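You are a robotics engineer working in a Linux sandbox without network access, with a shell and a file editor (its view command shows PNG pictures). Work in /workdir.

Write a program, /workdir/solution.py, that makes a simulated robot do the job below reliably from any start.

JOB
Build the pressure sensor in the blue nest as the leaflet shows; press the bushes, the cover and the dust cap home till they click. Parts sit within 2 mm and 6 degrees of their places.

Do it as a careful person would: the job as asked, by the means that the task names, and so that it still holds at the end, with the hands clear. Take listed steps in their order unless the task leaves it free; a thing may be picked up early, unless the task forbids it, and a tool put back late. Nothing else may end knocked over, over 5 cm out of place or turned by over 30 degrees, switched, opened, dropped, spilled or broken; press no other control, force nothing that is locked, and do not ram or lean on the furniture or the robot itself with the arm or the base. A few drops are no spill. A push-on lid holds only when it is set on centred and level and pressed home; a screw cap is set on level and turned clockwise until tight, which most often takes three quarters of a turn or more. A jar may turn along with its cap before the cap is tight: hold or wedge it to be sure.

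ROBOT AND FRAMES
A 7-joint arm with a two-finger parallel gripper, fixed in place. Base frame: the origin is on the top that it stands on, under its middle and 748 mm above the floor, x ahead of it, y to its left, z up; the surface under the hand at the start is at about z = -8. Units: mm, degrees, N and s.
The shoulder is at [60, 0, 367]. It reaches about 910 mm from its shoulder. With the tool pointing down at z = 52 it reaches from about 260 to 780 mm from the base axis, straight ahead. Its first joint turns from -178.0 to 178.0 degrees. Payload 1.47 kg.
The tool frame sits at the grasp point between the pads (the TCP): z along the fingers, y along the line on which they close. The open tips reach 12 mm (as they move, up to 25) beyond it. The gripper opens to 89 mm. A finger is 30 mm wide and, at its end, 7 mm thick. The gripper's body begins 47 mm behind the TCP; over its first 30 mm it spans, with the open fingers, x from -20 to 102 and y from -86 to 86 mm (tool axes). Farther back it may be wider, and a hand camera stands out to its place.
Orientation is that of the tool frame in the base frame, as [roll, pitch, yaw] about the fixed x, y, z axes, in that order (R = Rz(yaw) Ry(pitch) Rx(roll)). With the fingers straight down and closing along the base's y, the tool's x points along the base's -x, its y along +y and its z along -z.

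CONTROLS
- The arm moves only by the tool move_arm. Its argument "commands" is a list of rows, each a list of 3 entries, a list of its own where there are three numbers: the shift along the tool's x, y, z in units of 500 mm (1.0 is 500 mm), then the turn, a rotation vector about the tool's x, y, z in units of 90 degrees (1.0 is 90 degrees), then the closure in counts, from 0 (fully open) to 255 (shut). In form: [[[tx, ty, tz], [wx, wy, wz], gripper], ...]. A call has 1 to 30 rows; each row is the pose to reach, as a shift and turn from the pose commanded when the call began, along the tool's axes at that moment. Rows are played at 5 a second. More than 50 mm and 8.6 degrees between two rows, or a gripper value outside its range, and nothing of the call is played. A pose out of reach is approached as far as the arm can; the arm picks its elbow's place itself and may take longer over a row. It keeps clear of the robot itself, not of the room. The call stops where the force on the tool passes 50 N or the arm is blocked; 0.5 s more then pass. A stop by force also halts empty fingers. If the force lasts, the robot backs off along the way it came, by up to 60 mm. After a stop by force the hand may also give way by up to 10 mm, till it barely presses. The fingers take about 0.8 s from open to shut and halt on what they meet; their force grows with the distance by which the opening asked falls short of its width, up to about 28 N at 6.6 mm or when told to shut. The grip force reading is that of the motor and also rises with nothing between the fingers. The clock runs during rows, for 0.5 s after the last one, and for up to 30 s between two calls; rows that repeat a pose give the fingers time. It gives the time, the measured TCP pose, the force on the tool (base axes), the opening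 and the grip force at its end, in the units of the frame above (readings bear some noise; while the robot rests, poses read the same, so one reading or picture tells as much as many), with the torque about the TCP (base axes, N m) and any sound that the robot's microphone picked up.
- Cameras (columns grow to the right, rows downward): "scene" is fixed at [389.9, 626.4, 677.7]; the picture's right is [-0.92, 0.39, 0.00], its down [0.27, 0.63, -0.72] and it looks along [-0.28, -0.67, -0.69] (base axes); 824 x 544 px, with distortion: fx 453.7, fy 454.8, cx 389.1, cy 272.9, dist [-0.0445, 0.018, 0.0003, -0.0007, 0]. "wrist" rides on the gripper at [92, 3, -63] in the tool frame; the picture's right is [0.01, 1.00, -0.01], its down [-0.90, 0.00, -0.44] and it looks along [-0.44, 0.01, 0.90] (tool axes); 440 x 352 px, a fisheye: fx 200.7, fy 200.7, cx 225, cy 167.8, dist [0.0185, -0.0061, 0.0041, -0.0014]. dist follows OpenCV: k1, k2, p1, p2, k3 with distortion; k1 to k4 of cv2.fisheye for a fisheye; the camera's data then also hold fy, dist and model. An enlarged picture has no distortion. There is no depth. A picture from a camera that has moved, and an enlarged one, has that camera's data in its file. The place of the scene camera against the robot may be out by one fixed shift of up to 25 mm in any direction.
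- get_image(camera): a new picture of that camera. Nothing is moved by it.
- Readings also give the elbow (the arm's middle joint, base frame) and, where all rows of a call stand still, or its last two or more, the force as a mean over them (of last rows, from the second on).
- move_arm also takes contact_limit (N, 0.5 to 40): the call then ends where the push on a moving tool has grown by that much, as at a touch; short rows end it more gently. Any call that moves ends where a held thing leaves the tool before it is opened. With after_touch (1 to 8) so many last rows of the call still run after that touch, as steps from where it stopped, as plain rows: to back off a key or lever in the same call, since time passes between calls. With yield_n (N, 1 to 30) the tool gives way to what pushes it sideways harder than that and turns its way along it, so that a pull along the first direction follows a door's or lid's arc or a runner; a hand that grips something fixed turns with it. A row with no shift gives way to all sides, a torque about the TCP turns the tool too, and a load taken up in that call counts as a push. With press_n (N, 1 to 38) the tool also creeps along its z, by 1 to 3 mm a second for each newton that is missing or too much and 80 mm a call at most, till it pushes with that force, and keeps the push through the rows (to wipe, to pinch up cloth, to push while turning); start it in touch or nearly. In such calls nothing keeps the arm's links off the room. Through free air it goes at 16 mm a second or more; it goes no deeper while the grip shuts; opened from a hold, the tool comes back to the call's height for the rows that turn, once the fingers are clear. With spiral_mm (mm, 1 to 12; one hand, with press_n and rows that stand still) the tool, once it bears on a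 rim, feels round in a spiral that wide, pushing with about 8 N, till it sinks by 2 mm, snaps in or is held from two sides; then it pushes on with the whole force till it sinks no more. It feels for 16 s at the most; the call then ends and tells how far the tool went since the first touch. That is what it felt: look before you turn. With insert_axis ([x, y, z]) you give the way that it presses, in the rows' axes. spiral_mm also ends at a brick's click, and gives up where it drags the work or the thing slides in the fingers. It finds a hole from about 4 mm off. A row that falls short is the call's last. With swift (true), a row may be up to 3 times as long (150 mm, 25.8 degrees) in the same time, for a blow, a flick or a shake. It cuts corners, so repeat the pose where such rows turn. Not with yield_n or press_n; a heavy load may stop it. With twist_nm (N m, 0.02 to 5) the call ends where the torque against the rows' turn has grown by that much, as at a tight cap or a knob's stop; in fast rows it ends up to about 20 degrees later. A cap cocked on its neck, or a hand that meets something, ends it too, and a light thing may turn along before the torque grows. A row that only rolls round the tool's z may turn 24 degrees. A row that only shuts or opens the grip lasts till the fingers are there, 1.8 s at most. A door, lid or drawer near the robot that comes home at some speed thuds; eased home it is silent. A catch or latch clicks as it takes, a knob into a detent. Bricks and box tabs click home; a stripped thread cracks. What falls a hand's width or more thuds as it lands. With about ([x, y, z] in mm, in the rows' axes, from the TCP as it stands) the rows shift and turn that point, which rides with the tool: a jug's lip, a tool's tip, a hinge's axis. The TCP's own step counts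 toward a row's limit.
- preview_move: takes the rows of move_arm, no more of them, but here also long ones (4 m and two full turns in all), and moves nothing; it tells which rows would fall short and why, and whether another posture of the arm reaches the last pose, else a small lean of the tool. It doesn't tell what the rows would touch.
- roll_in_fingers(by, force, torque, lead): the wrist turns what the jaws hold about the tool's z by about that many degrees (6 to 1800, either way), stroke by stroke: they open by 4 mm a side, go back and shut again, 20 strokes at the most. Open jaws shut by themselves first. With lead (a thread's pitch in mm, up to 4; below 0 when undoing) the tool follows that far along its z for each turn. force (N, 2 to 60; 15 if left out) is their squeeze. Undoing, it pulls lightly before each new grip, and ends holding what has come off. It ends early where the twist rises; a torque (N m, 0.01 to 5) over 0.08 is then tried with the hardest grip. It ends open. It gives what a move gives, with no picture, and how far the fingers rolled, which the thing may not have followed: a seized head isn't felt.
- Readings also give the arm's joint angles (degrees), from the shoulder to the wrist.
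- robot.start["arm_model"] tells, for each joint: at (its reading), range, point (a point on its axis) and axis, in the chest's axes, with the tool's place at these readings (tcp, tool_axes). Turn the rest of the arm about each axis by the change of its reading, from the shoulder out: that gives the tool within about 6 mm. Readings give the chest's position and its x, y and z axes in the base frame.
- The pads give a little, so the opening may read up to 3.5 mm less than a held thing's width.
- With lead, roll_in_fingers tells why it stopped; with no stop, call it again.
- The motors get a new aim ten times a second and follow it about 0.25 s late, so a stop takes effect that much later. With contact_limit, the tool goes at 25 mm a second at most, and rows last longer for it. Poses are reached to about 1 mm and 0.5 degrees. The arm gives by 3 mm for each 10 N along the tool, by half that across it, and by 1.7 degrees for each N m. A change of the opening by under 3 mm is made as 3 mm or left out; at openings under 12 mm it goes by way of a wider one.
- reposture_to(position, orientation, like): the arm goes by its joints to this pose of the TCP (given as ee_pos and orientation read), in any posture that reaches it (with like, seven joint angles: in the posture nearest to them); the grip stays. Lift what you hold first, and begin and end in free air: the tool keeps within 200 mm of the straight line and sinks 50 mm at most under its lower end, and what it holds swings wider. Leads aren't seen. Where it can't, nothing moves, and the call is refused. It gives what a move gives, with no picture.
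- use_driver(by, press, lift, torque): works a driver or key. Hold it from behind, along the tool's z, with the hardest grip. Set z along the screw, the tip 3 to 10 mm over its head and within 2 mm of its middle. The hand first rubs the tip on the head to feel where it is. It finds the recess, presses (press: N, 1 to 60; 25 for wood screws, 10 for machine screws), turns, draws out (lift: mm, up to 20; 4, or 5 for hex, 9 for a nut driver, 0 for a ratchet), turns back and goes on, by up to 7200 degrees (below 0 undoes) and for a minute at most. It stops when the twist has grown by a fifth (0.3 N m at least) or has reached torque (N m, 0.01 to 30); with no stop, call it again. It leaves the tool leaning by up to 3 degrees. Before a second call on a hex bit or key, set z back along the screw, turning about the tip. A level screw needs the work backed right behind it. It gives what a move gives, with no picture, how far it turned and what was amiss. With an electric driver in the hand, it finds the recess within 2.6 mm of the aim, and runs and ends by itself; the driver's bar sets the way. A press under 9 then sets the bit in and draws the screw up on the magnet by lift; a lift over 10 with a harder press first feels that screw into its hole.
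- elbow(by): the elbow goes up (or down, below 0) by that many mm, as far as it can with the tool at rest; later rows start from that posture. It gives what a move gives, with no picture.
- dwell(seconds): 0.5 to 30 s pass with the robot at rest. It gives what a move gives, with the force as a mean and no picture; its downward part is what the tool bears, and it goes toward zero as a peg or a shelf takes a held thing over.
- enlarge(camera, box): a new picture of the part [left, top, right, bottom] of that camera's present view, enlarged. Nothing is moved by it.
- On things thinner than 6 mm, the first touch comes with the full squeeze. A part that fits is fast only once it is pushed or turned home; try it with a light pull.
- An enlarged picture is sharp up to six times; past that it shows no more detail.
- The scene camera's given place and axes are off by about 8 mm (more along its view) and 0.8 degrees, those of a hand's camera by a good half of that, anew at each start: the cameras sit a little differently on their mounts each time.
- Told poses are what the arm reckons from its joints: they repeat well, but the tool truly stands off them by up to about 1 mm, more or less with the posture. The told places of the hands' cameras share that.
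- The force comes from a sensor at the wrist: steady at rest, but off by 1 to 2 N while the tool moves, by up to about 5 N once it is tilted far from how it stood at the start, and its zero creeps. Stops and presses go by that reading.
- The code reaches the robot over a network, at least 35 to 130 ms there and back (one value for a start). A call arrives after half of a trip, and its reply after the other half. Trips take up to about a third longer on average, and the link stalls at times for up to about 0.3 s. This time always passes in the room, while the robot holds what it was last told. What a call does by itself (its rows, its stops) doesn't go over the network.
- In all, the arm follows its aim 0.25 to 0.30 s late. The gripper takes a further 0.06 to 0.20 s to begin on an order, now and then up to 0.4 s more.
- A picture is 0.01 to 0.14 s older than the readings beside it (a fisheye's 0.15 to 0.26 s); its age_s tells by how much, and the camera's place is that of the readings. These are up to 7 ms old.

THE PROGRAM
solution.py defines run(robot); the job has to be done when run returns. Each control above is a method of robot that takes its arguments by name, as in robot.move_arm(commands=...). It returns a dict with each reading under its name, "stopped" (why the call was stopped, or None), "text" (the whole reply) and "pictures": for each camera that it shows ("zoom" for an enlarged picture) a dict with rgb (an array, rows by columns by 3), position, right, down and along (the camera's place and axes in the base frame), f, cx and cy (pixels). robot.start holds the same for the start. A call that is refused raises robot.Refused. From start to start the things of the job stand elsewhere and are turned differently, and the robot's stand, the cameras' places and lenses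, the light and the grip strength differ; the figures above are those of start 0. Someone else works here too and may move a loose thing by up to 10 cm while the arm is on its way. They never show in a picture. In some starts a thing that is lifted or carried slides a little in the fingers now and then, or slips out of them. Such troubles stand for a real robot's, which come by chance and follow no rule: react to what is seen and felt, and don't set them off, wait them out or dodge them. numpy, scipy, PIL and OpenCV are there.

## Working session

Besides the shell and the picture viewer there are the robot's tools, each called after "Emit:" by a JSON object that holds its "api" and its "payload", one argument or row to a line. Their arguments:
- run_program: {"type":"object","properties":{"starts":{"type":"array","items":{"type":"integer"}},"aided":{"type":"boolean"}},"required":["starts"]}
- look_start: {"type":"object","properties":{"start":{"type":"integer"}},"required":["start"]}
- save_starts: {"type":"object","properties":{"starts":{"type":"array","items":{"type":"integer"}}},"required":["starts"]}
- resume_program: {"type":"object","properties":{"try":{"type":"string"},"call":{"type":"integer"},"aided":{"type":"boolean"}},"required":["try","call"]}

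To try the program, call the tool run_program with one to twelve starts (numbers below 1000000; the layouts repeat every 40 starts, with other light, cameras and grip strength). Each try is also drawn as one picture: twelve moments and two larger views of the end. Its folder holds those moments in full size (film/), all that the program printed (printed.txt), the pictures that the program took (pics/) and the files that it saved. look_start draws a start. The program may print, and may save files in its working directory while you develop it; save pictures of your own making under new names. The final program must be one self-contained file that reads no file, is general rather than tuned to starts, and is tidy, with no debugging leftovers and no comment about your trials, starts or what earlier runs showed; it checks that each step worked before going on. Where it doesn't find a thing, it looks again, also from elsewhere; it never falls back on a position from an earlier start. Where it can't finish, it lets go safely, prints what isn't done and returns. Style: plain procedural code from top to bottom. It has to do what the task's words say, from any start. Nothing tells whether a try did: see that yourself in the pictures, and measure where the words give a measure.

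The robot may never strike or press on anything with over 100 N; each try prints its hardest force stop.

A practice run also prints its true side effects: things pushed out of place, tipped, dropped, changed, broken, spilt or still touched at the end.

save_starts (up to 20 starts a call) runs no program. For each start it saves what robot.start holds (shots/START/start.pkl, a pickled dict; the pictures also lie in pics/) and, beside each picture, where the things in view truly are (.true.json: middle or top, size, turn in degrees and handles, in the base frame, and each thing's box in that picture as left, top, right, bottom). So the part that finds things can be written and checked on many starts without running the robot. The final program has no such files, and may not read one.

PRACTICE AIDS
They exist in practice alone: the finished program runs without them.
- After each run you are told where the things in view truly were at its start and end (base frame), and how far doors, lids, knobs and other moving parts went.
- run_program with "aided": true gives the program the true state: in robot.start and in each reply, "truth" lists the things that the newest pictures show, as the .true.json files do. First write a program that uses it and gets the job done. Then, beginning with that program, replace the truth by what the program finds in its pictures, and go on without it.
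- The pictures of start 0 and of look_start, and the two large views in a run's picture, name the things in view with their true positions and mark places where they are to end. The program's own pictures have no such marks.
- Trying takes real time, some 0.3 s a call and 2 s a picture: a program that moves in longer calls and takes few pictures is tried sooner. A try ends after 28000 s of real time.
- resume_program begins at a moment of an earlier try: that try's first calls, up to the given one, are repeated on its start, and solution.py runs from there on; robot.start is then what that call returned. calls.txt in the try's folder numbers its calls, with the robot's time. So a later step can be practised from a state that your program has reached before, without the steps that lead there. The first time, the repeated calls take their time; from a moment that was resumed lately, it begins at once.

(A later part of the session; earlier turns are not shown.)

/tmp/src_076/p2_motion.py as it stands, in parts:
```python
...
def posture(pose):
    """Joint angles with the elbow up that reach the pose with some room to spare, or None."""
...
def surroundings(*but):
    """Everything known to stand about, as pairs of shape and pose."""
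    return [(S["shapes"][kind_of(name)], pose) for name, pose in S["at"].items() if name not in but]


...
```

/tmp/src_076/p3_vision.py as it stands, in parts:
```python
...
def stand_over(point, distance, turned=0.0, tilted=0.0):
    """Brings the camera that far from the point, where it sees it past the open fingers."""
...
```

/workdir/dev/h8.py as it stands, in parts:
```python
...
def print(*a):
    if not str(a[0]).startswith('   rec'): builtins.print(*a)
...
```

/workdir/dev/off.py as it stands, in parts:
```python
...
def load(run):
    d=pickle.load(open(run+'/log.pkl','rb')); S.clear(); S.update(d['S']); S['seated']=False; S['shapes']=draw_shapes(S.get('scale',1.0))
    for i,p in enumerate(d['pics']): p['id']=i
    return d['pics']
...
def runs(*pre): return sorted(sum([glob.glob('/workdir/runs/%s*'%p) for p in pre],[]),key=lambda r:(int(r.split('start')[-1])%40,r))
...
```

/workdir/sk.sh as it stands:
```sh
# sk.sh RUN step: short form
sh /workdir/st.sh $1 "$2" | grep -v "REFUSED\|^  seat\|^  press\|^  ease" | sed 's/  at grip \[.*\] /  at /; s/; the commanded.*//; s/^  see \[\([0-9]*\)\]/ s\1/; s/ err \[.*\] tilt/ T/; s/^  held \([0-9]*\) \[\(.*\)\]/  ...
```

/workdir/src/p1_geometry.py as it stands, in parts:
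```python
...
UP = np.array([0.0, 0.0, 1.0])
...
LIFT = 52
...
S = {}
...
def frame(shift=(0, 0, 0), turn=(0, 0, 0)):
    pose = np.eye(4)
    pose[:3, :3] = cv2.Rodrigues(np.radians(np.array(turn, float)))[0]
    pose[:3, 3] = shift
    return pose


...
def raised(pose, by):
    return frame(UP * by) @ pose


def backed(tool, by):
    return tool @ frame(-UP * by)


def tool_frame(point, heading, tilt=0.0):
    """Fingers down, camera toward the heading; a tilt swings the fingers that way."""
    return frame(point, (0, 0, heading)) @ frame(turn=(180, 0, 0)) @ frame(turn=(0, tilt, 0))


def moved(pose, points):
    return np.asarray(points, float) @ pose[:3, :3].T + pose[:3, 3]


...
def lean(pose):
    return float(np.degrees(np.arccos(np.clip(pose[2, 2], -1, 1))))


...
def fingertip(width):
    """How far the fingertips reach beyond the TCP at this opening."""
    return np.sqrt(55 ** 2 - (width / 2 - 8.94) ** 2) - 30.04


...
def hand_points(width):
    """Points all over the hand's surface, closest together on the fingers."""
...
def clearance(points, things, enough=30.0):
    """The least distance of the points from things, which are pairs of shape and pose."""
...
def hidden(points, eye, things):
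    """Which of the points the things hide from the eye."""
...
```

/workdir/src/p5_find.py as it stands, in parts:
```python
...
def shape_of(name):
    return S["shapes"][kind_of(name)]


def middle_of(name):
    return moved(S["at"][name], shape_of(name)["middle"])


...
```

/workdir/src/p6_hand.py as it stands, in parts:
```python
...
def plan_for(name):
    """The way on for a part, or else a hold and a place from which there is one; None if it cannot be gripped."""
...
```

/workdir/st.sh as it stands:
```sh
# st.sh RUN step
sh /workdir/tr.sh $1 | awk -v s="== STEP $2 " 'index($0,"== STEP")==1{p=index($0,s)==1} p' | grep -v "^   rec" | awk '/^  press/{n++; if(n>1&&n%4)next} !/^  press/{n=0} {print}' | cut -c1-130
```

View /workdir/view/s.png

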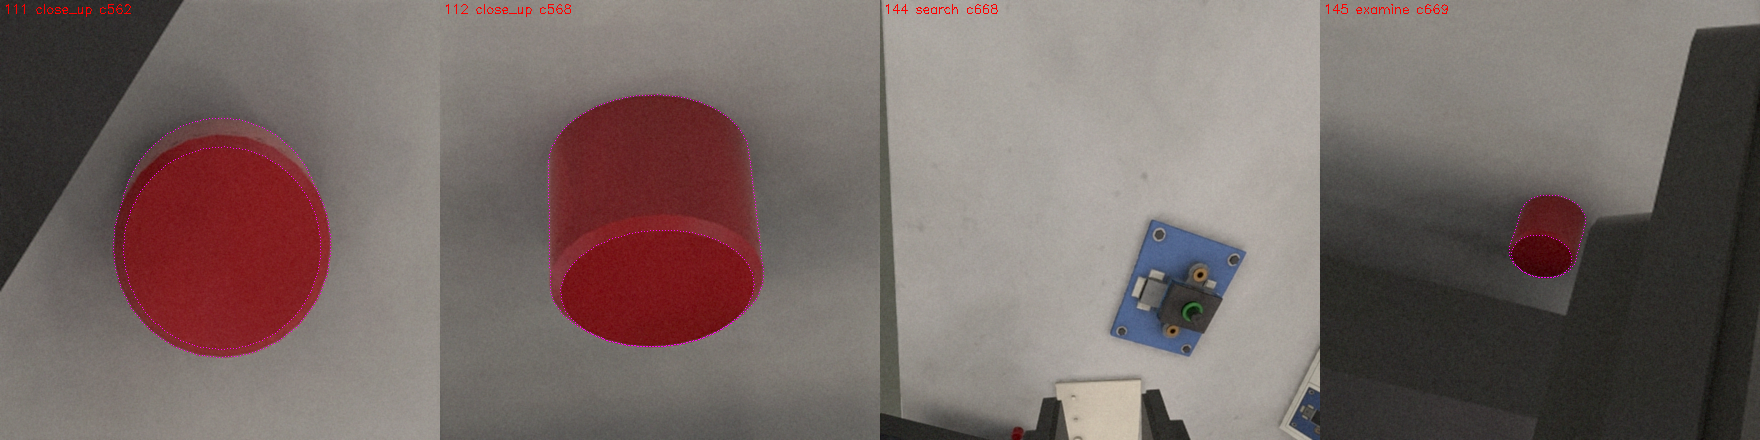

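```bash
cd /workdir && python3 dev/h6.py 081_start1020:145; cat > dev/h12.py <<'EOF'
exec(open('/workdir/dev/off.py').read())
P=load(runs('081_start1020')[0]); p=P[145]; M=p['fit'][1]
travel=lambda pose: posture(pose) is not None and S.update(view=pose) is None
play=lambda *a: None
for name in sys.argv[1:]:
  for x,y in ((60,222),(60,210),(60,198),(60,186),(60,176),(60,165),(125,200),(110,190),(130,-110)):
    S.update(at=dict(p['at']),tried=[],held=None,width=32); S['at'][name]=frame((x,y,S['table']),(0,0,30))
    v=[d for d in (170,220,270) if stand_over(middle_of(name),d,0,-15)]
    pl=plan_for(name); T=pl and S['at'][name]@inv(pl[0][1])
    print(name,x,y,v,pl and (round(pl[0][0]),'slant',round(180-lean(T)),'cam',(T@S['camera'])[:3,3].round(),'hid',hidden(middle_of(name)[None],(backed(T,LIFT)@S['camera'])[:3,3],[(shape_of('robot'),np.eye(4))])[0],pl[1] is None))
EOF
python3 dev/h12.py cap housing
```

```text
081_start1020:145 cap [-150.96 -335.18  -66.43] [ 0.01 -0.03] axes z [-0.  0.  1.]
{'release': 0, 'self': 0, 'others': 5202, 'awk': 30, 'OK': 0} [(-10, -10), (-10, 0), (-10, 10), (0, -10), (0, 0), (0, 10), (10, -10), (10, 0), (10, 10)]
  plan None 44
  out None
cap 60 222 [170, 220, 270] (9, 'slant', 30, 'cam', array([ 58., 337.,  37.]), 'hid', np.False_, False)
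cap 60 210 [170, 220, 270] None
cap 60 198 [220, 270] None
cap 60 186 [220, 270] None
cap 60 176 [220, 270] None
cap 60 165 [220, 270] None
cap 125 200 [170, 220, 270] None
cap 110 190 [220, 270] None
cap 130 -110 [170, 220, 270] None
housing 60 222 [220, 270] None
housing 60 210 [220, 270] None
housing 60 198 [220, 270] None
housing 60 186 [220, 270] None
housing 60 176 [220, 270] None
housing 60 165 [220, 270] None
housing 125 200 [170, 220, 270] None
housing 110 190 [220, 270] None
housing 130 -110 [170, 220, 270] (7, 'slant', 10, 'cam', array([ 207., -239.,   78.]), 'hid', np.False_, True)
```

```bash
cd /workdir && cat > dev/h13.py <<'EOF'
exec(open('/workdir/dev/off.py').read())
P=load(runs('081_start1020')[0]); p=P[145]
name='cap'
for y in (210,190,176):
  S.update(at=dict(p['at']),tried=[],held=None,width=32); S['at'][name]=frame((60,y,S['table']))
  for h,t,c in ((-100,50,12),(-100,60,12),(-100,60,0),(-100,70,12),(-100,70,6),(-100,80,12)):
    T=S['at'][name]@tool_frame((0,0,11),h,t)@frame((c,0,6-fingertip(21)))
    pts=moved(raised(T,2),hand_points(27)); R=[(shape_of('robot'),np.eye(4))]
    j=posture(T)
    print(y,h,t,c,'low',round(pts[:,2].min()-S['table'],1),'robot',round(clearance(pts,R),1),round(clearance(pts+9*UP,R),1),'all',round(clearance(pts,surroundings(name,'robot')),1),j is not None and j.round(),posture(backed(T,LIFT)) is not None)
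print(S['arm']['range'])
EOF
python3 dev/h13.py
```

```text
210 -100 50 12 low 6.2 robot 1.4 -4.4 all 22.4 False False
210 -100 60 12 low 6.6 robot 7.5 1.8 all 17.0 False False
210 -100 60 0 low -3.8 robot 11.1 8.9 all 6.6 False False
210 -100 70 12 low 7.2 robot 11.9 8.0 all 1.4 False False
210 -100 70 6 low 1.6 robot 17.5 10.8 all 3.5 False False
210 -100 80 12 low 0.1 robot 17.9 11.2 all -3.7 False False
190 -100 50 12 low 6.2 robot -9.3 -11.6 all 27.0 False False
190 -100 60 12 low 6.6 robot -1.3 -6.1 all 17.0 False False
190 -100 60 0 low -3.8 robot 1.8 4.3 all 9.0 False False
190 -100 70 12 low 7.2 robot 7.5 -0.3 all 3.6 False False
190 -100 70 6 low 1.6 robot 5.8 5.4 all 0.8 False False
190 -100 80 12 low 0.1 robot 15.7 7.0 all -3.6 False False
176 -100 50 12 low 6.2 robot -14.5 -15.8 all 27.0 False False
176 -100 60 12 low 6.6 robot -8.7 -11.7 all 17.0 False False
176 -100 60 0 low -3.8 robot 0.7 -5.8 all 11.1 False False
176 -100 70 12 low 7.2 robot -0.9 -3.4 all 7.7 False False
176 -100 70 6 low 1.6 robot 1.8 -1.4 all 4.2 False False
176 -100 80 12 low 0.1 robot 5.4 5.4 all -3.6 False False
[[-175.0, 175.0], [-116.0, 118.0], [-175.0, 175.0], [-3.0, 181.0], [-175.0, 175.0], [-95.0, 178.0], [-175.0, 175.0]]
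```

```bash
cd /workdir && sh sk.sh 081_start1022 ring | cut -c1-600; sh sk.sh 081_start439 block | cut -c1-260; sh sk.sh 081_start1026 "bush 1" | cut -c1-200; sh sk.sh 077_start425 block | cut -c1-600
```

```text
== STEP ring call 268; s69 1.0 lean 0.0 
M [280.7 -18.6 0. ] t 466.6; s70 1.0 lean 0.0 ; at 0.07 slant 0; overlap 1.05; grip 19.0 18.5; h71 [ 0.09 -0.1 0.26 -0.15 0.15 0.14] 0.79; h72 [ 0.03 -0.02 -0.02 0.01 -0.01 0.4 ] 0.86; down (0, 0) [ 0.08 0.2 -11.31] [-0. 0.1 0.2] [-0.6, 0.1, -0.6]; h74 [ 0.15 0.1 -0.15 0.15 -0.31 0.4 ] 0.86; down (0, 0) [ 0.25 0.54 -11.76] [ 0.1 -0.2 -0.2] [-0.4, 0.4, -0.1]; h76 [-0.1 -0.15 0.15 0.05 0.05 0.39] 0.85; down (1, 0) [-0.33 -0.06 -1.83] [0.1 0.1 0. ] [-0.3, 0.1, -0.4]; s78 0.96 lean 0.2 
M [0.6 0.1 0.2] t 518.0;== STEP ring call 391; s95 0.96 lean 0.1 
M [ 0.5 -0.1 0.2] t 660.6;
== STEP block call 182; s48 0.98 lean 0.0 
M [153.2 -24.9 0.1] t 270.8; s49 0.94 lean 0.0 ; at 0.3 slant 0; overlap 0.87; grip 10.0 0.0; s51 0.95 lean 0.3 ; s52 0.97 lean 0.0 
M [219.5 -24.8 8. ] t 305.4; s53 0.96 lean 0.0 ; at 0.18 slant 0; overlap 1.12; grip 10.0 10.0; ! 215 [315.5, -320.6, 95.5] the held thing left the tool;LOST block 0.0 [ 317. -321. 60.]; s54 0.8 lean 0.6 ; s55 0.37 lean 0.6 ; s57 0.91 lean 93.7 ; s58 0.95 lean
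M [158.7 -19.8 92.5] t 393.4; s59 0.94 lean 89.9 ; at 0.01 slant 0; overlap 0.78; grip 23.9 24.0; h60 [-0.14 0.11 0.19 0.13 -0.37 0.32] 0.68; s62 0.9 lean 89.9 ; s63 0.93 lean 90.0 
M [176.5 -19.8 90.5] t 449.9; s64 0.9 lean 90.1 ; at 0.17 slant 50; overlap 1.06; grip 23.9 24.0; h65 [ 1.21 -0.08 1.42 0.18 3.72 0. ] 0.68; s67 0.94 lean 0.1 ; s68 0.98 lean 0.0 
M [168. -24.8 70.9] t 504.8; s69 0.93 lean 0.0 ; at -0.1 slant 0; overlap 0.77; grip 23.9 24.0; h70 [ 0.33 0.12 0.13 -0.06 0.3 0.16] 0.77; h71 [-0.05 0.01 0.03 -0.01 -0.13 -0.06] 0.71; down (0, 0) [-0.01 -0.26 -2.76] [-0.1 0.1 0. ] [0.6, -0.3, -0.2]; s73 0.95 
M [0.6 0.6 0.3] t 543.4;== STEP block call 445; s100 0.95 lean 0.3 
M [0.4 0.4 0.3] t 747.5;
== STEP bush 1 call 81; s30 1.0 lean 0.0 
M [203.5 -13.5 0. ] t 135.0; s31 0.89 lean 0.0 ; at -0.09 slant 30; overlap 1.0; grip 16.8 15.6; h32 [ 0.55 -0.37 -0.23 -0.01 0.19 -0.22] 0.87; s34 0.89 lean 0.1 ; s35 0.95 lean 0.0 
M [141.6 -13.5 0. ] t 207.1; s36 0.93 lean 0.0 ; at 0.3 slant 0; overlap 0.88; grip 16.8 15.6; h37 [ 0.38 -0.28 -0.14 -0.31 0.34 -0.1 ] 0.85; h38 [ 0.16 -0.2 -0.07 -0.05 0.15 0.25] 0.84; down (0, 0) [
M [0.2 1.5 0.3] t 242.7; ! 162 [273.2, 366.1, 54.1] None snap; s42 0.98 lean 0.0 
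M [0. 0.3 0.3] t 274.6;
== STEP block call 180; s48 0.87 lean 0.0 
M [299. -16.4 7. ] t 281.1; s49 0.94 lean 0.0 ; at 0.1 slant 0; overlap 0.85; grip 23.2 23.0; h50 [ 0.26 0.25 -0.67 0.05 0.13 -0.15] 0.8; h51 [ 0.17 -0.02 -0.08 0.02 -0.17 -0.01] 0.81; down (0, 0) [ 0.4 -0.16 -6.61] [ 0.1 -0.3 0.2] [-0.3, 0.1, 0.2]; h53 [-0. 0. -0.01 -0.04 -0.04 -0.02] 0.81; down (0, 0) [-0.01 -0.26 -6.42] [ 0.1 0.3 -0. ] [-0.3, -0.1, -0.3]; h55 [ 0.04 -0. -0.06 -0.02 0.02 -0.03] 0.82; down (1, 0) [-0.02 -0.03 -2.84] [-0.3 0. -0.1] [-0.4, 0.0, -0.2]; s57 0.94 lean 0.3 
M [0.3 0.4 0.3] t 336.1;== STEP block call 352; s84 0.94 lean 0.3 
M [0.4 0.8 0.3] t 557.4;
```

Emit:
{"api": "run_program", "payload": {
  "starts": [2003,2006,2009,2012,2014,2017,2018,2025,2029,2033,2037,2038]
}}

```text
start 2003: the program ran to its end; ended at 949 s after 584 calls; force stops 0; side effects: none; picture: runs/082_start2003/film.png
truly, at the start (base frame, mm): open housing middle [333.0, 357.0, 6.0], turned 43.0 degrees; contact block middle [451.0, 376.0, 3.0], turned 143.0 degrees; circuit board middle [561.0, 387.0, 1.0], turned 166.0 degrees; gel ring middle [572.0, 209.0, 13.0], turned -7.0 degrees; cover gasket middle [667.0, 273.0, 11.0], turned -19.0 degrees; stem seal middle [624.0, 202.0, 11.0], turned -5.0 degrees; stem cover middle [171.0, 224.0, 17.0], turned -96.0 degrees; flanged bush middle [621.0, 35.0, 2.0], turned -76.0 degrees; flanged bush middle [792.0, 189.0, 2.0], turned -27.0 degrees; dust cap middle [561.0, 53.0, 1.0], turned -175.0 degrees; kitting board middle [575.0, 253.0, 2.0], turned -7.0 degrees
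truly, at the end (base frame, mm): open housing middle [334.0, 240.0, 19.0], turned -1.0 degrees; cover gasket middle [334.0, 254.0, 25.0], turned -1.0 degrees; stem seal middle [334.0, 253.0, 53.0], turned 26.0 degrees; stem cover middle [334.0, 254.0, 52.0], turned 0.0 degrees; flanged bush middle [376.0, 253.0, 16.0], turned -79.0 degrees; flanged bush middle [292.0, 254.0, 16.0], turned -38.0 degrees; dust cap middle [334.0, 254.0, 71.0], turned -128.0 degrees; kitting board middle [575.0, 254.0, 2.0], turned -7.0 degrees; leaflet middle [355.0, 583.0, 126.0], turned -10.0 degrees
The sensor is built.
real 1576 cpu 230

start 2006: the program ran to its end; ended at 887 s after 547 calls; force stops 0; side effects: none; picture: runs/082_start2006/film.png
truly, at the start (base frame, mm): open housing middle [182.0, 114.0, 4.0], turned 14.0 degrees; contact block middle [658.0, 106.0, 0.0], turned 107.0 degrees; circuit board middle [567.0, 77.0, -2.0], turned 91.0 degrees; gel ring middle [606.0, 301.0, 10.0], turned -19.0 degrees; cover gasket middle [712.0, 348.0, 8.0], turned 167.0 degrees; stem seal middle [655.0, 283.0, 8.0], turned 173.0 degrees; stem cover middle [85.0, 349.0, 15.0], turned -137.0 degrees; flanged bush middle [202.0, 270.0, -1.0], turned 69.0 degrees; flanged bush middle [768.0, 221.0, -1.0], turned 131.0 degrees; dust cap middle [568.0, 325.0, 7.0], turned 13.0 degrees
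truly, at the end (base frame, mm): open housing middle [356.0, 232.0, 16.0], turned 4.0 degrees; cover gasket middle [355.0, 245.0, 22.0], turned 3.0 degrees; stem seal middle [356.0, 246.0, 50.0], turned 179.0 degrees; stem cover middle [355.0, 245.0, 49.0], turned -176.0 degrees; flanged bush middle [313.0, 243.0, 13.0], turned 15.0 degrees; flanged bush middle [397.0, 248.0, 13.0], turned 120.0 degrees; dust cap middle [355.0, 245.0, 68.0], turned 19.0 degrees; kitting board middle [619.0, 343.0, 0.0], turned -19.0 degrees; leaflet middle [319.0, 607.0, 123.0], turned 3.0 degrees
The sensor is built.
real 1510 cpu 214

start 2009: the program ran to its end; ended at 835 s after 532 calls; force stops 0; side effects: none; picture: runs/082_start2009/film.png
truly, at the start (base frame, mm): open housing middle [232.0, 214.0, 3.0], turned 2.0 degrees; contact block middle [349.0, 108.0, 0.0], turned 121.0 degrees; circuit board middle [432.0, 40.0, -2.0], turned 75.0 degrees; gel ring middle [534.0, -252.0, 9.0], turned -33.0 degrees; cover gasket middle [633.0, -239.0, 7.0], turned -41.0 degrees; stem seal middle [573.0, -277.0, 7.0], turned -46.0 degrees; stem cover middle [37.0, 287.0, 13.0], turned -142.0 degrees; flanged bush middle [404.0, -67.0, 0.0], turned -146.0 degrees; flanged bush middle [302.0, -248.0, 0.0], turned 162.0 degrees; dust cap middle [610.0, -43.0, -1.0], turned 40.0 degrees; leaflet middle [605.0, 236.0, 124.0], turned -40.0 degrees
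truly, at the end (base frame, mm): open housing middle [318.0, -6.0, 14.0], turned -42.0 degrees; cover gasket middle [326.0, 3.0, 19.0], turned -42.0 degrees; stem seal middle [327.0, 3.0, 44.0], turned -14.0 degrees; stem cover middle [326.0, 3.0, 43.0], turned 138.0 degrees; flanged bush middle [298.0, 28.0, 12.0], turned -170.0 degrees; flanged bush middle [354.0, -21.0, 12.0], turned 157.0 degrees; dust cap middle [326.0, 3.0, 59.0], turned 42.0 degrees; leaflet middle [605.0, 236.0, 124.0], turned -40.0 degrees; kitting board middle [554.0, -218.0, 0.0], turned -33.0 degrees
The sensor is built.
real 1428 cpu 225

start 2012: the program ran to its end; ended at 934 s after 576 calls; force stops 0; side effects: none; picture: runs/082_start2012/film.png
truly, at the start (base frame, mm): open housing middle [237.0, 386.0, 5.0], turned -156.0 degrees; contact block middle [406.0, 31.0, 2.0], turned 53.0 degrees; circuit board middle [477.0, 416.0, 0.0], turned -22.0 degrees; gel ring middle [597.0, 260.0, 11.0], turned -2.0 degrees; cover gasket middle [673.0, 330.0, 10.0], turned -18.0 degrees; stem seal middle [646.0, 258.0, 10.0], turned -164.0 degrees; stem cover middle [0.0, 388.0, 15.0], turned -168.0 degrees; flanged bush middle [172.0, 177.0, 1.0], turned 90.0 degrees; flanged bush middle [331.0, 104.0, 1.0], turned -169.0 degrees; dust cap middle [769.0, 315.0, 1.0], turned 88.0 degrees; kitting board middle [597.0, 301.0, 2.0], turned -2.0 degrees
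truly, at the end (base frame, mm): open housing middle [302.0, 266.0, 17.0], turned 2.0 degrees; cover gasket middle [302.0, 279.0, 22.0], turned 2.0 degrees; stem seal middle [302.0, 278.0, 49.0], turned -148.0 degrees; stem cover middle [302.0, 279.0, 47.0], turned -178.0 degrees; flanged bush middle [263.0, 278.0, 14.0], turned 92.0 degrees; flanged bush middle [341.0, 280.0, 14.0], turned 175.0 degrees; dust cap middle [302.0, 279.0, 65.0], turned 105.0 degrees; leaflet middle [320.0, 583.0, 125.0], turned 7.0 degrees; kitting board middle [597.0, 301.0, 2.0], turned -2.0 degrees
The sensor is built.
real 1534 cpu 233

start 2014: the program ran to its end; ended at 897 s after 545 calls; force stops 0; side effects: none; picture: runs/082_start2014/film.png
truly, at the start (base frame, mm): open housing middle [197.0, 223.0, 11.0], turned 118.0 degrees; contact block middle [535.0, 138.0, 8.0], turned 33.0 degrees; circuit board middle [590.0, 415.0, 6.0], turned -178.0 degrees; gel ring middle [638.0, 241.0, 17.0], turned 9.0 degrees; cover gasket middle [696.0, 320.0, 16.0], turned 8.0 degrees; stem seal middle [685.0, 248.0, 16.0], turned 176.0 degrees; stem cover middle [86.0, 423.0, 21.0], turned -157.0 degrees; flanged bush middle [408.0, 127.0, 7.0], turned -144.0 degrees; flanged bush middle [794.0, 239.0, 7.0], turned -104.0 degrees; dust cap middle [689.0, 383.0, 7.0], turned 110.0 degrees; kitting board middle [630.0, 280.0, 8.0], turned 9.0 degrees
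truly, at the end (base frame, mm): open housing middle [371.0, 239.0, 23.0], turned -1.0 degrees; cover gasket middle [372.0, 252.0, 28.0], turned 179.0 degrees; stem seal middle [371.0, 251.0, 53.0], turned -155.0 degrees; stem cover middle [371.0, 252.0, 52.0], turned 179.0 degrees; flanged bush middle [333.0, 252.0, 20.0], turned -158.0 degrees; flanged bush middle [409.0, 251.0, 20.0], turned -92.0 degrees; dust cap middle [371.0, 252.0, 69.0], turned 95.0 degrees; leaflet middle [324.0, 576.0, 132.0], turned -4.0 degrees; kitting board middle [630.0, 280.0, 8.0], turned 9.0 degrees
The sensor is built.
real 1517 cpu 226

start 2017: the program ran to its end; ended at 1005 s after 626 calls; force stops 0; side effects: none; picture: runs/082_start2017/film.png
truly, at the start (base frame, mm): open housing middle [300.0, 301.0, 4.0], turned -143.0 degrees; contact block middle [836.0, 118.0, 0.0], turned 32.0 degrees; circuit board middle [618.0, 320.0, -2.0], turned 33.0 degrees; gel ring middle [634.0, 73.0, 10.0], turned -8.0 degrees; cover gasket middle [720.0, 129.0, 8.0], turned 171.0 degrees; stem seal middle [682.0, 67.0, 8.0], turned -174.0 degrees; stem cover middle [151.0, 255.0, 14.0], turned -128.0 degrees; flanged bush middle [744.0, 227.0, 0.0], turned -18.0 degrees; flanged bush middle [463.0, 331.0, 0.0], turned 71.0 degrees; dust cap middle [572.0, 252.0, -1.0], turned 39.0 degrees; kitting board middle [637.0, 114.0, 0.0], turned -8.0 degrees
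truly, at the end (base frame, mm): open housing middle [439.0, 215.0, 15.0], turned -6.0 degrees; cover gasket middle [440.0, 227.0, 20.0], turned 175.0 degrees; stem seal middle [441.0, 227.0, 46.0], turned -149.0 degrees; stem cover middle [440.0, 227.0, 45.0], turned 174.0 degrees; flanged bush middle [479.0, 223.0, 12.0], turned -37.0 degrees; flanged bush middle [402.0, 231.0, 12.0], turned 37.0 degrees; dust cap middle [440.0, 227.0, 62.0], turned 34.0 degrees; kitting board middle [637.0, 114.0, 0.0], turned -8.0 degrees; leaflet middle [501.0, 548.0, 124.0], turned -12.0 degrees
The sensor is built.
real 1710 cpu 255

start 2018: the program ran to its end; ended at 848 s after 549 calls; force stops 0; side effects: none; picture: runs/082_start2018/film.png
truly, at the start (base frame, mm): open housing middle [87.0, 461.0, 11.0], turned 151.0 degrees; contact block middle [535.0, 6.0, 8.0], turned -56.0 degrees; circuit board middle [715.0, 353.0, 6.0], turned -68.0 degrees; gel ring middle [569.0, 198.0, 17.0], turned 3.0 degrees; cover gasket middle [641.0, 264.0, 15.0], turned -164.0 degrees; stem seal middle [616.0, 200.0, 15.0], turned 167.0 degrees; stem cover middle [125.0, 265.0, 21.0], turned -29.0 degrees; flanged bush middle [641.0, 22.0, 7.0], turned 158.0 degrees; flanged bush middle [611.0, 122.0, 7.0], turned 157.0 degrees; dust cap middle [569.0, 342.0, 7.0], turned -48.0 degrees; kitting board middle [565.0, 237.0, 7.0], turned 3.0 degrees
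truly, at the end (base frame, mm): open housing middle [330.0, 235.0, 22.0], turned -5.0 degrees; cover gasket middle [331.0, 248.0, 27.0], turned 175.0 degrees; stem seal middle [330.0, 248.0, 53.0], turned -168.0 degrees; stem cover middle [331.0, 248.0, 51.0], turned -5.0 degrees; flanged bush middle [368.0, 244.0, 19.0], turned 153.0 degrees; flanged bush middle [293.0, 251.0, 19.0], turned 140.0 degrees; dust cap middle [331.0, 248.0, 68.0], turned 51.0 degrees; leaflet middle [457.0, 504.0, 132.0], turned -11.0 degrees; kitting board middle [565.0, 238.0, 7.0], turned 3.0 degrees
The sensor is built.
real 1481 cpu 199

start 2025: the program ran to its end; ended at 1130 s after 739 calls; force stops 0; side effects: none; picture: runs/082_start2025/film.png
truly, at the start (base frame, mm): open housing middle [155.0, 526.0, 11.0], turned -44.0 degrees; contact block middle [370.0, 114.0, 15.0], turned -94.0 degrees; circuit board middle [228.0, -106.0, 5.0], turned 90.0 degrees; gel ring middle [291.0, 108.0, 17.0], turned -80.0 degrees; cover gasket middle [372.0, 49.0, 15.0], turned 94.0 degrees; stem seal middle [299.0, 61.0, 15.0], turned 116.0 degrees; stem cover middle [426.0, 460.0, 21.0], turned -61.0 degrees; flanged bush middle [376.0, 346.0, 7.0], turned -165.0 degrees; flanged bush middle [197.0, 271.0, 7.0], turned 56.0 degrees; dust cap middle [144.0, 127.0, 6.0], turned 142.0 degrees; kitting board middle [331.0, 117.0, 7.0], turned -80.0 degrees; leaflet middle [604.0, 283.0, 131.0], turned -94.0 degrees
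truly, at the end (base frame, mm): open housing middle [238.0, 379.0, 22.0], turned -87.0 degrees; cover gasket middle [250.0, 380.0, 27.0], turned 93.0 degrees; stem seal middle [250.0, 379.0, 53.0], turned -24.0 degrees; stem cover middle [251.0, 380.0, 52.0], turned -87.0 degrees; flanged bush middle [249.0, 418.0, 19.0], turned -121.0 degrees; flanged bush middle [252.0, 341.0, 19.0], turned 88.0 degrees; dust cap middle [251.0, 380.0, 69.0], turned 74.0 degrees; kitting board middle [331.0, 117.0, 7.0], turned -80.0 degrees; leaflet middle [604.0, 283.0, 131.0], turned -94.0 degrees
The sensor is built.
real 1748 cpu 238

start 2029: the program ran to its end; ended at 999 s after 622 calls; force stops 0; side effects: none; picture: runs/082_start2029/film.png
truly, at the start (base frame, mm): open housing middle [313.0, 122.0, 12.0], turned -142.0 degrees; contact block middle [702.0, -173.0, 9.0], turned -2.0 degrees; circuit board middle [275.0, -270.0, 7.0], turned -106.0 degrees; gel ring middle [555.0, -260.0, 19.0], turned 178.0 degrees; cover gasket middle [658.0, -251.0, 17.0], turned -64.0 degrees; stem seal middle [595.0, -289.0, 17.0], turned 133.0 degrees; stem cover middle [176.0, 260.0, 22.0], turned 20.0 degrees; flanged bush middle [165.0, -81.0, 8.0], turned 74.0 degrees; flanged bush middle [356.0, -161.0, 8.0], turned 145.0 degrees; dust cap middle [679.0, -111.0, 8.0], turned -100.0 degrees; kitting board middle [579.0, -225.0, 9.0], turned -37.0 degrees; leaflet middle [640.0, 199.0, 132.0], turned -43.0 degrees
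truly, at the end (base frame, mm): open housing middle [372.0, -37.0, 24.0], turned -45.0 degrees; cover gasket middle [381.0, -27.0, 29.0], turned 135.0 degrees; stem seal middle [381.0, -28.0, 56.0], turned 163.0 degrees; stem cover middle [381.0, -28.0, 54.0], turned -45.0 degrees; flanged bush middle [353.0, 0.0, 21.0], turned 22.0 degrees; flanged bush middle [409.0, -56.0, 21.0], turned 111.0 degrees; dust cap middle [381.0, -28.0, 72.0], turned -84.0 degrees; kitting board middle [578.0, -225.0, 9.0], turned -37.0 degrees; leaflet middle [640.0, 199.0, 132.0], turned -43.0 degrees
The sensor is built.
real 1681 cpu 259

start 2033: the program ran to its end; ended at 960 s after 621 calls; force stops 0; side effects: none; picture: runs/082_start2033/film.png
truly, at the start (base frame, mm): open housing middle [202.0, 154.0, 6.0], turned 68.0 degrees; contact block middle [338.0, 86.0, 3.0], turned 34.0 degrees; circuit board middle [571.0, -34.0, 9.0], turned 20.0 degrees; gel ring middle [568.0, -157.0, 13.0], turned -56.0 degrees; cover gasket middle [676.0, -180.0, 11.0], turned 100.0 degrees; stem seal middle [596.0, -199.0, 11.0], turned -58.0 degrees; stem cover middle [259.0, 340.0, 17.0], turned 127.0 degrees; flanged bush middle [419.0, 81.0, 2.0], turned -142.0 degrees; flanged bush middle [584.0, -379.0, 2.0], turned 99.0 degrees; dust cap middle [531.0, -371.0, 2.0], turned -83.0 degrees; leaflet middle [614.0, 192.0, 126.0], turned -49.0 degrees; kitting board middle [602.0, -131.0, 3.0], turned -56.0 degrees
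truly, at the end (base frame, mm): open housing middle [381.0, -30.0, 19.0], turned -44.0 degrees; cover gasket middle [390.0, -20.0, 24.0], turned 136.0 degrees; stem seal middle [390.0, -20.0, 52.0], turned -43.0 degrees; stem cover middle [390.0, -20.0, 50.0], turned 136.0 degrees; flanged bush middle [361.0, 8.0, 16.0], turned 158.0 degrees; flanged bush middle [420.0, -49.0, 16.0], turned 80.0 degrees; dust cap middle [390.0, -20.0, 69.0], turned -39.0 degrees; leaflet middle [614.0, 192.0, 126.0], turned -49.0 degrees; kitting board middle [602.0, -131.0, 3.0], turned -56.0 degrees
The sensor is built.
real 1613 cpu 209

start 2037: the program ran to its end; ended at 1106 s after 720 calls; force stops 0; side effects: none; picture: runs/082_start2037/film.png
truly, at the start (base frame, mm): open housing middle [137.0, 773.0, 4.0], turned 14.0 degrees; contact block middle [19.0, 448.0, 1.0], turned -41.0 degrees; circuit board middle [345.0, 394.0, -1.0], turned 141.0 degrees; gel ring middle [172.0, 365.0, 10.0], turned -94.0 degrees; cover gasket middle [236.0, 285.0, 9.0], turned -92.0 degrees; stem seal middle [169.0, 317.0, 9.0], turned 67.0 degrees; stem cover middle [246.0, 760.0, 14.0], turned -108.0 degrees; flanged bush middle [85.0, 499.0, 0.0], turned -8.0 degrees; flanged bush middle [271.0, 455.0, 8.0], turned -175.0 degrees; dust cap middle [-24.0, 496.0, 0.0], turned 99.0 degrees; kitting board middle [213.0, 364.0, 1.0], turned -94.0 degrees
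truly, at the end (base frame, mm): open housing middle [186.0, 575.0, 16.0], turned -84.0 degrees; cover gasket middle [198.0, 576.0, 21.0], turned -84.0 degrees; stem seal middle [198.0, 576.0, 47.0], turned 69.0 degrees; stem cover middle [198.0, 576.0, 45.0], turned -84.0 degrees; flanged bush middle [194.0, 614.0, 13.0], turned -17.0 degrees; flanged bush middle [202.0, 538.0, 13.0], turned -152.0 degrees; dust cap middle [198.0, 576.0, 63.0], turned 74.0 degrees; kitting board middle [214.0, 363.0, 1.0], turned -93.0 degrees; leaflet middle [537.0, 652.0, 125.0], turned -75.0 degrees
The sensor is built.
real 1834 cpu 223

start 2038: the program ran to its end; ended at 858 s after 534 calls; force stops 0; side effects: none; picture: runs/082_start2038/film.png
truly, at the start (base frame, mm): open housing middle [292.0, 366.0, 4.0], turned -150.0 degrees; contact block middle [435.0, 317.0, 1.0], turned 137.0 degrees; circuit board middle [496.0, 422.0, -1.0], turned 95.0 degrees; gel ring middle [625.0, 209.0, 11.0], turned 11.0 degrees; cover gasket middle [683.0, 294.0, 9.0], turned -177.0 degrees; stem seal middle [673.0, 218.0, 9.0], turned 172.0 degrees; stem cover middle [120.0, 256.0, 15.0], turned -145.0 degrees; flanged bush middle [435.0, 79.0, 1.0], turned 52.0 degrees; flanged bush middle [628.0, 74.0, 1.0], turned -29.0 degrees; dust cap middle [488.0, 50.0, 0.0], turned 53.0 degrees; kitting board middle [616.0, 249.0, 1.0], turned 11.0 degrees
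truly, at the end (base frame, mm): open housing middle [352.0, 223.0, 16.0], turned -3.0 degrees; cover gasket middle [352.0, 235.0, 22.0], turned 177.0 degrees; stem seal middle [353.0, 235.0, 48.0], turned -160.0 degrees; stem cover middle [353.0, 235.0, 46.0], turned 178.0 degrees; flanged bush middle [314.0, 237.0, 13.0], turned 30.0 degrees; flanged bush middle [392.0, 234.0, 13.0], turned -45.0 degrees; dust cap middle [353.0, 235.0, 64.0], turned 95.0 degrees; kitting board middle [616.0, 249.0, 1.0], turned 11.0 degrees; leaflet middle [445.0, 568.0, 125.0], turned -2.0 degrees
The sensor is built.
real 1441 cpu 214
```

```bash
cd /workdir && python3 dev/sum.py 082
```

```text
082_start2003 L3 OK gasket:ease4 | cap:spiral1 
082_start2006 L6 OK housing:spiral1 | gasket:ease2,end[1.5 0.1 0. ] | cover:spiral1 
082_start2009 L9 OK survey refused5 | gasket:ease2 
082_start2012 L12 OK gasket:at grip2,LOST1,ease2 | cap:spiral1 
082_start2014 L14 OK board:end[ 0.7 -1.2  0.3] | gasket:ease2 
082_start2017 L17 OK survey refused3 | bush 2:at grip2 | block:at grip2 | gasket:ease2 | board:end[ 0.9 -1.1  0.5] | cover:spiral1 
082_start2018 L18 OK touch ['-1.36'] | housing:spiral1 | gasket:ease2 | ring:end[ 1.5 -0.3  0.4] 
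082_start2025 L25 OK bush 2:at grip2,down2,ease3,F45,like0.34 | gasket:ease2 | seal:at grip3,like0.23 | cap:at grip2 
082_start2029 L29 OK bush 1:spiral1 | bush 2:spiral1 | block:at grip2,spiral1 | board:end[ 1.1 -1.1  0.2] | gasket:at grip3,down2,REFUSED1,ease2 
082_start2033 L33 OK survey refused5 | bush 2:spiral1 | board:spiral1 | gasket:ease4 | board:end[ 0.8 -1.1  0.8] | seal:ease4 | cap:spiral1 
082_start2037 L37 OK bush 2:spiral1 | board:at grip2,like0.35 | gasket:ease2 | cover:at grip2,spiral1,LOST1 | seal:ease4 
082_start2038 L38 OK gasket:ease2 
```

```bash
cd /workdir && cat fin.sh && sh fin.sh && wc -l solution.py && awk 'length>120' solution.py | wc -l && grep -n "DEV\|open(\|pickle\|imwrite\|truth" solution.py | head
```

```text
cd /workdir; cat src/p*.py | grep -v '# DEV$' > solution.py; python3 -m py_compile solution.py
1725 solution.py
0
```

```bash
cd /workdir && sh sk.sh 082_start2025 "bush 2" | head -80
```

```text
== STEP bush 2 call 133; s39 0.93 lean 0.0 
M [146.5 -12.2 0. ] t 205.1; s40 0.94 lean 0.0 ; at 0.05 slant 0; overlap 0.86; grip 15.5 14.9; h41 [ 0.91 -0.55 -1.01 -0.09 0.69 0.13] 0.89; h42 [ 1.67 -0.3 10.7 0.08 -28.5 0.02] 0.34; down (0, 0) [-0.62 0.14 -5.29] [ 0.1 0.2 -0. ] [0.2, 0.0, 0.0]; s44 0.97 lean 22.9 
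M [ 1.1 10. 23.1] t 245.6; s46 0.96 lean 21.7 
M [ 1. 9.9 21.7] t 290.3; s48 0.95 lean 18.6 
M [ 0.7 9.9 18.6] t 336.0; s50 0.95 lean 18.8 ; at 0.18 slant 19; overlap 0.9; grip 15.5 15.1; h51 [ 0.55 -0.49 -0.15 -2.03 0.62 -0.28] 0.88; h52 [-0.03 0.03 0.02 -0.16 0. -0.24] 0.9; down (0, 0) [ 0.04 -0.14 -4.99] [0.2 0.2 0.1] [0.0, -0.5, 0.2]; s54 0.97 lean 0.1 
M [0.2 1.9 0.1] t 373.2; ! 268 [249.1, 417.5, 52.2] None snap; s56 0.97 lean 0.0 
M [0.1 0. 0. ] t 397.7;
```

Emit:
{"api": "run_program", "payload": {
  "starts": [3000,3003,3007,3010,3013,3016,3020,3023,3027,3030,3034,3038]
}}

```text
start 3000: the simulator could not run this start; take another

start 3003: the simulator could not run this start; take another

start 3007: the simulator could not run this start; take another

start 3010: the simulator could not run this start; take another

start 3013: the simulator could not run this start; take another

start 3016: the simulator could not run this start; take another

start 3020: the simulator could not run this start; take another

start 3023: the simulator could not run this start; take another

start 3027: the simulator could not run this start; take another

start 3030: the simulator could not run this start; take another

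start 3034: the simulator could not run this start; take another

start 3038: the simulator could not run this start; take another
```

```bash
cd /workdir && df -h . /tmp && free -g && ls | head -50 && ls -d tries/* 2>/dev/null | tail -15; ps aux --sort=-%cpu | head -8
```

```text
Filesystem      Size  Used Avail Use% Mounted on
/dev/vda        252G   26G   56G  32% /
/dev/vda        252G   26G   56G  32% /
               total        used        free      shared  buff/cache   available
Mem:               3           0           3           0           0           3
Swap:              0           0           0
__pycache__
dev
fin.sh
mk.sh
pics
rm.sh
rs.sh
runs
rx.sh
shots
sk.sh
solution.py
src
st.sh
start0
tr.sh
view
USER       PID %CPU %MEM    VSZ   RSS TTY      STAT START   TIME COMMAND
root     19107  0.7  0.0      0     0 ?        I    13:59   2:13 [kdamond.0]
root         1  0.4  0.3  69068 16020 ?        S<Ll Jan04   9:43 /process_api --firecracker-init --addr 0.0.0.0:2024 --max-ws-buffer-size 32768 --block-local-connections --log-vsock-port 5002 --control-vsock-port 5001 --listen-vsock-port 2024 --tcp-readiness-only --auth-required
root     21704  0.0  0.0      0     0 ?        I    18:07   0:01 [kworker/1:1-cgroup_pidlist_destroy]
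root     21827  0.0  0.0      0     0 ?        I    18:28   0:00 [kworker/0:0-cgroup_pidlist_destroy]
root        15  0.0  0.0      0     0 ?        I    Jan04   0:26 [rcu_preempt]
root     21842  0.0  0.0      0     0 ?        I    18:30   0:00 [kworker/1:2-virtio_vsock]
```

```bash
cd /workdir && ls runs | tail -16; du -sh runs; ls -la runs/083* 2>/dev/null | head -30; head -c 1500 solution.py; python3 -c "
import solution; print(solution.run)"; grep -n '# DEV' src/*.py | wc -l
```

```text
082_start2029
082_start2033
082_start2037
082_start2038
083_start3000
083_start3003
083_start3007
083_start3010
083_start3013
083_start3016
083_start3020
083_start3023
083_start3027
083_start3030
083_start3034
083_start3038
25G	runs
runs/083_start3000:
total 108
drwxr-xr-x   4 agent agent  4096 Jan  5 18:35 .
drwxr-xr-x 275 agent agent 12288 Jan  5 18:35 ..
drwxr-xr-x   2 agent agent  4096 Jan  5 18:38 .link
drwxr-xr-x   2 agent agent  4096 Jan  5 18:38 pics
-rw-r--r--   1 agent agent     0 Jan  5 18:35 printed.txt
-rw-r--r--   1 agent agent 83958 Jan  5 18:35 solution.py

runs/083_start3003:
total 108
drwxr-xr-x   4 agent agent  4096 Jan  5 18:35 .
drwxr-xr-x 275 agent agent 12288 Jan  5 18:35 ..
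drwxr-xr-x   2 agent agent  4096 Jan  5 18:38 .link
drwxr-xr-x   2 agent agent  4096 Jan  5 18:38 pics
-rw-r--r--   1 agent agent     0 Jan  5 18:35 printed.txt
-rw-r--r--   1 agent agent 83958 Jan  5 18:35 solution.py

runs/083_start3007:
total 108
drwxr-xr-x   4 agent agent  4096 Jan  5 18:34 .
drwxr-xr-x 275 agent agent 12288 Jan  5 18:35 ..
drwxr-xr-x   2 agent agent  4096 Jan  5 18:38 .link
drwxr-xr-x   2 agent agent  4096 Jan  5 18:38 pics
-rw-r--r--   1 agent agent     0 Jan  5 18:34 printed.txt
-rw-r--r--   1 agent agent 83958 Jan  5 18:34 solution.py

runs/083_start3010:
total 108
drwxr-xr-x   4 agent agent  4096 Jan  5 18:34 .
"""Builds the PS-60 pressure sensor in the blue nest.

Lengths are in mm and angles in degrees; a pose is a 4 x 4 matrix, in the base
frame unless said otherwise.  The drawings of the parts are nominal; their
common scale is measured on the nest.
"""
import functools
import itertools

import cv2
import numpy as np
from numpy.linalg import inv, norm
from scipy.optimize import least_squares
from scipy.spatial import ConvexHull
from scipy.spatial.transform import Rotation

SHOULDER = np.array([60.0, 0.0, 0.0])
UP = np.array([0.0, 0.0, 1.0])
WIDE = 88.8
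LIFT = 52
# How far the arm gives, upward and away from its shoulder, for each newton that it pushes down.
GIVE_UP, GIVE_OUT = 0.35, 0.19

# The leaflet's steps: each part, what it sits on, its seat there, and three heights over that seat: where the
# part begins to enter, how low the fingers can take it, and how low it has to be before they may let go.
STEPS = {
    "housing": ("nest", (0, 12, 0), 7, -1, 3),
    "bush 1": ("housing", (40, 0, 1), 13, 5.5, 8.5),
    "bush 2": ("housing", (-40, 0, 1), 13, 5.5, 8.5),
    "block": ("housing", (0, -19, 13), 7, 2.7, 4.7),
    "board": ("housing", (0, 6, 20), 5, -1, 2.8),
    "ring": ("board", (0, 0, 1.6), 13, 2.2, 10),
    "gasket": ("housing", (0, 0, 16), 9, 9.6, 11),
    "cover": ("housing", (0, 0, 20), 5, -1, 3),
    "seal": ("cover", (0, 0, 22.6), 23.4, 18, 22.4),
    "cap": ("cover", (0, 0, 33), 13, -1, 9),
}
ROUND = tuple(range(0, 360, 15))
# The ways to grip each part: the spot, <function run at 0x7feda31311c0>
29
```

Emit:
{"api": "run_program", "payload": {
  "starts": [3041]
}}

```text
start 3041: the program ran to its end; ended at 822 s after 541 calls; force stops 0; side effects: none; picture: runs/084_start3041/film.png
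truly, at the start (base frame, mm): open housing middle [294.0, 65.0, 7.0], turned 129.0 degrees; contact block middle [393.0, -218.0, 4.0], turned 110.0 degrees; circuit board middle [643.0, -92.0, 2.0], turned -101.0 degrees; gel ring middle [596.0, -314.0, 14.0], turned -41.0 degrees; cover gasket middle [707.0, -306.0, 12.0], turned -36.0 degrees; stem seal middle [636.0, -349.0, 12.0], turned 136.0 degrees; stem cover middle [219.0, 225.0, 19.0], turned 176.0 degrees; flanged bush middle [598.0, 5.0, 3.0], turned 36.0 degrees; flanged bush middle [480.0, 25.0, 3.0], turned 39.0 degrees; dust cap middle [605.0, -386.0, 3.0], turned -75.0 degrees; kitting board middle [624.0, -278.0, 4.0], turned -41.0 degrees
truly, at the end (base frame, mm): open housing middle [436.0, -95.0, 20.0], turned -48.0 degrees; cover gasket middle [446.0, -85.0, 26.0], turned 132.0 degrees; stem seal middle [446.0, -85.0, 55.0], turned 148.0 degrees; stem cover middle [446.0, -85.0, 53.0], turned 132.0 degrees; flanged bush middle [475.0, -117.0, 17.0], turned 92.0 degrees; flanged bush middle [418.0, -53.0, 17.0], turned -7.0 degrees; dust cap middle [446.0, -85.0, 72.0], turned -138.0 degrees; leaflet middle [684.0, 108.0, 127.0], turned -50.0 degrees; kitting board middle [624.0, -278.0, 4.0], turned -41.0 degrees
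The sensor is built.
```

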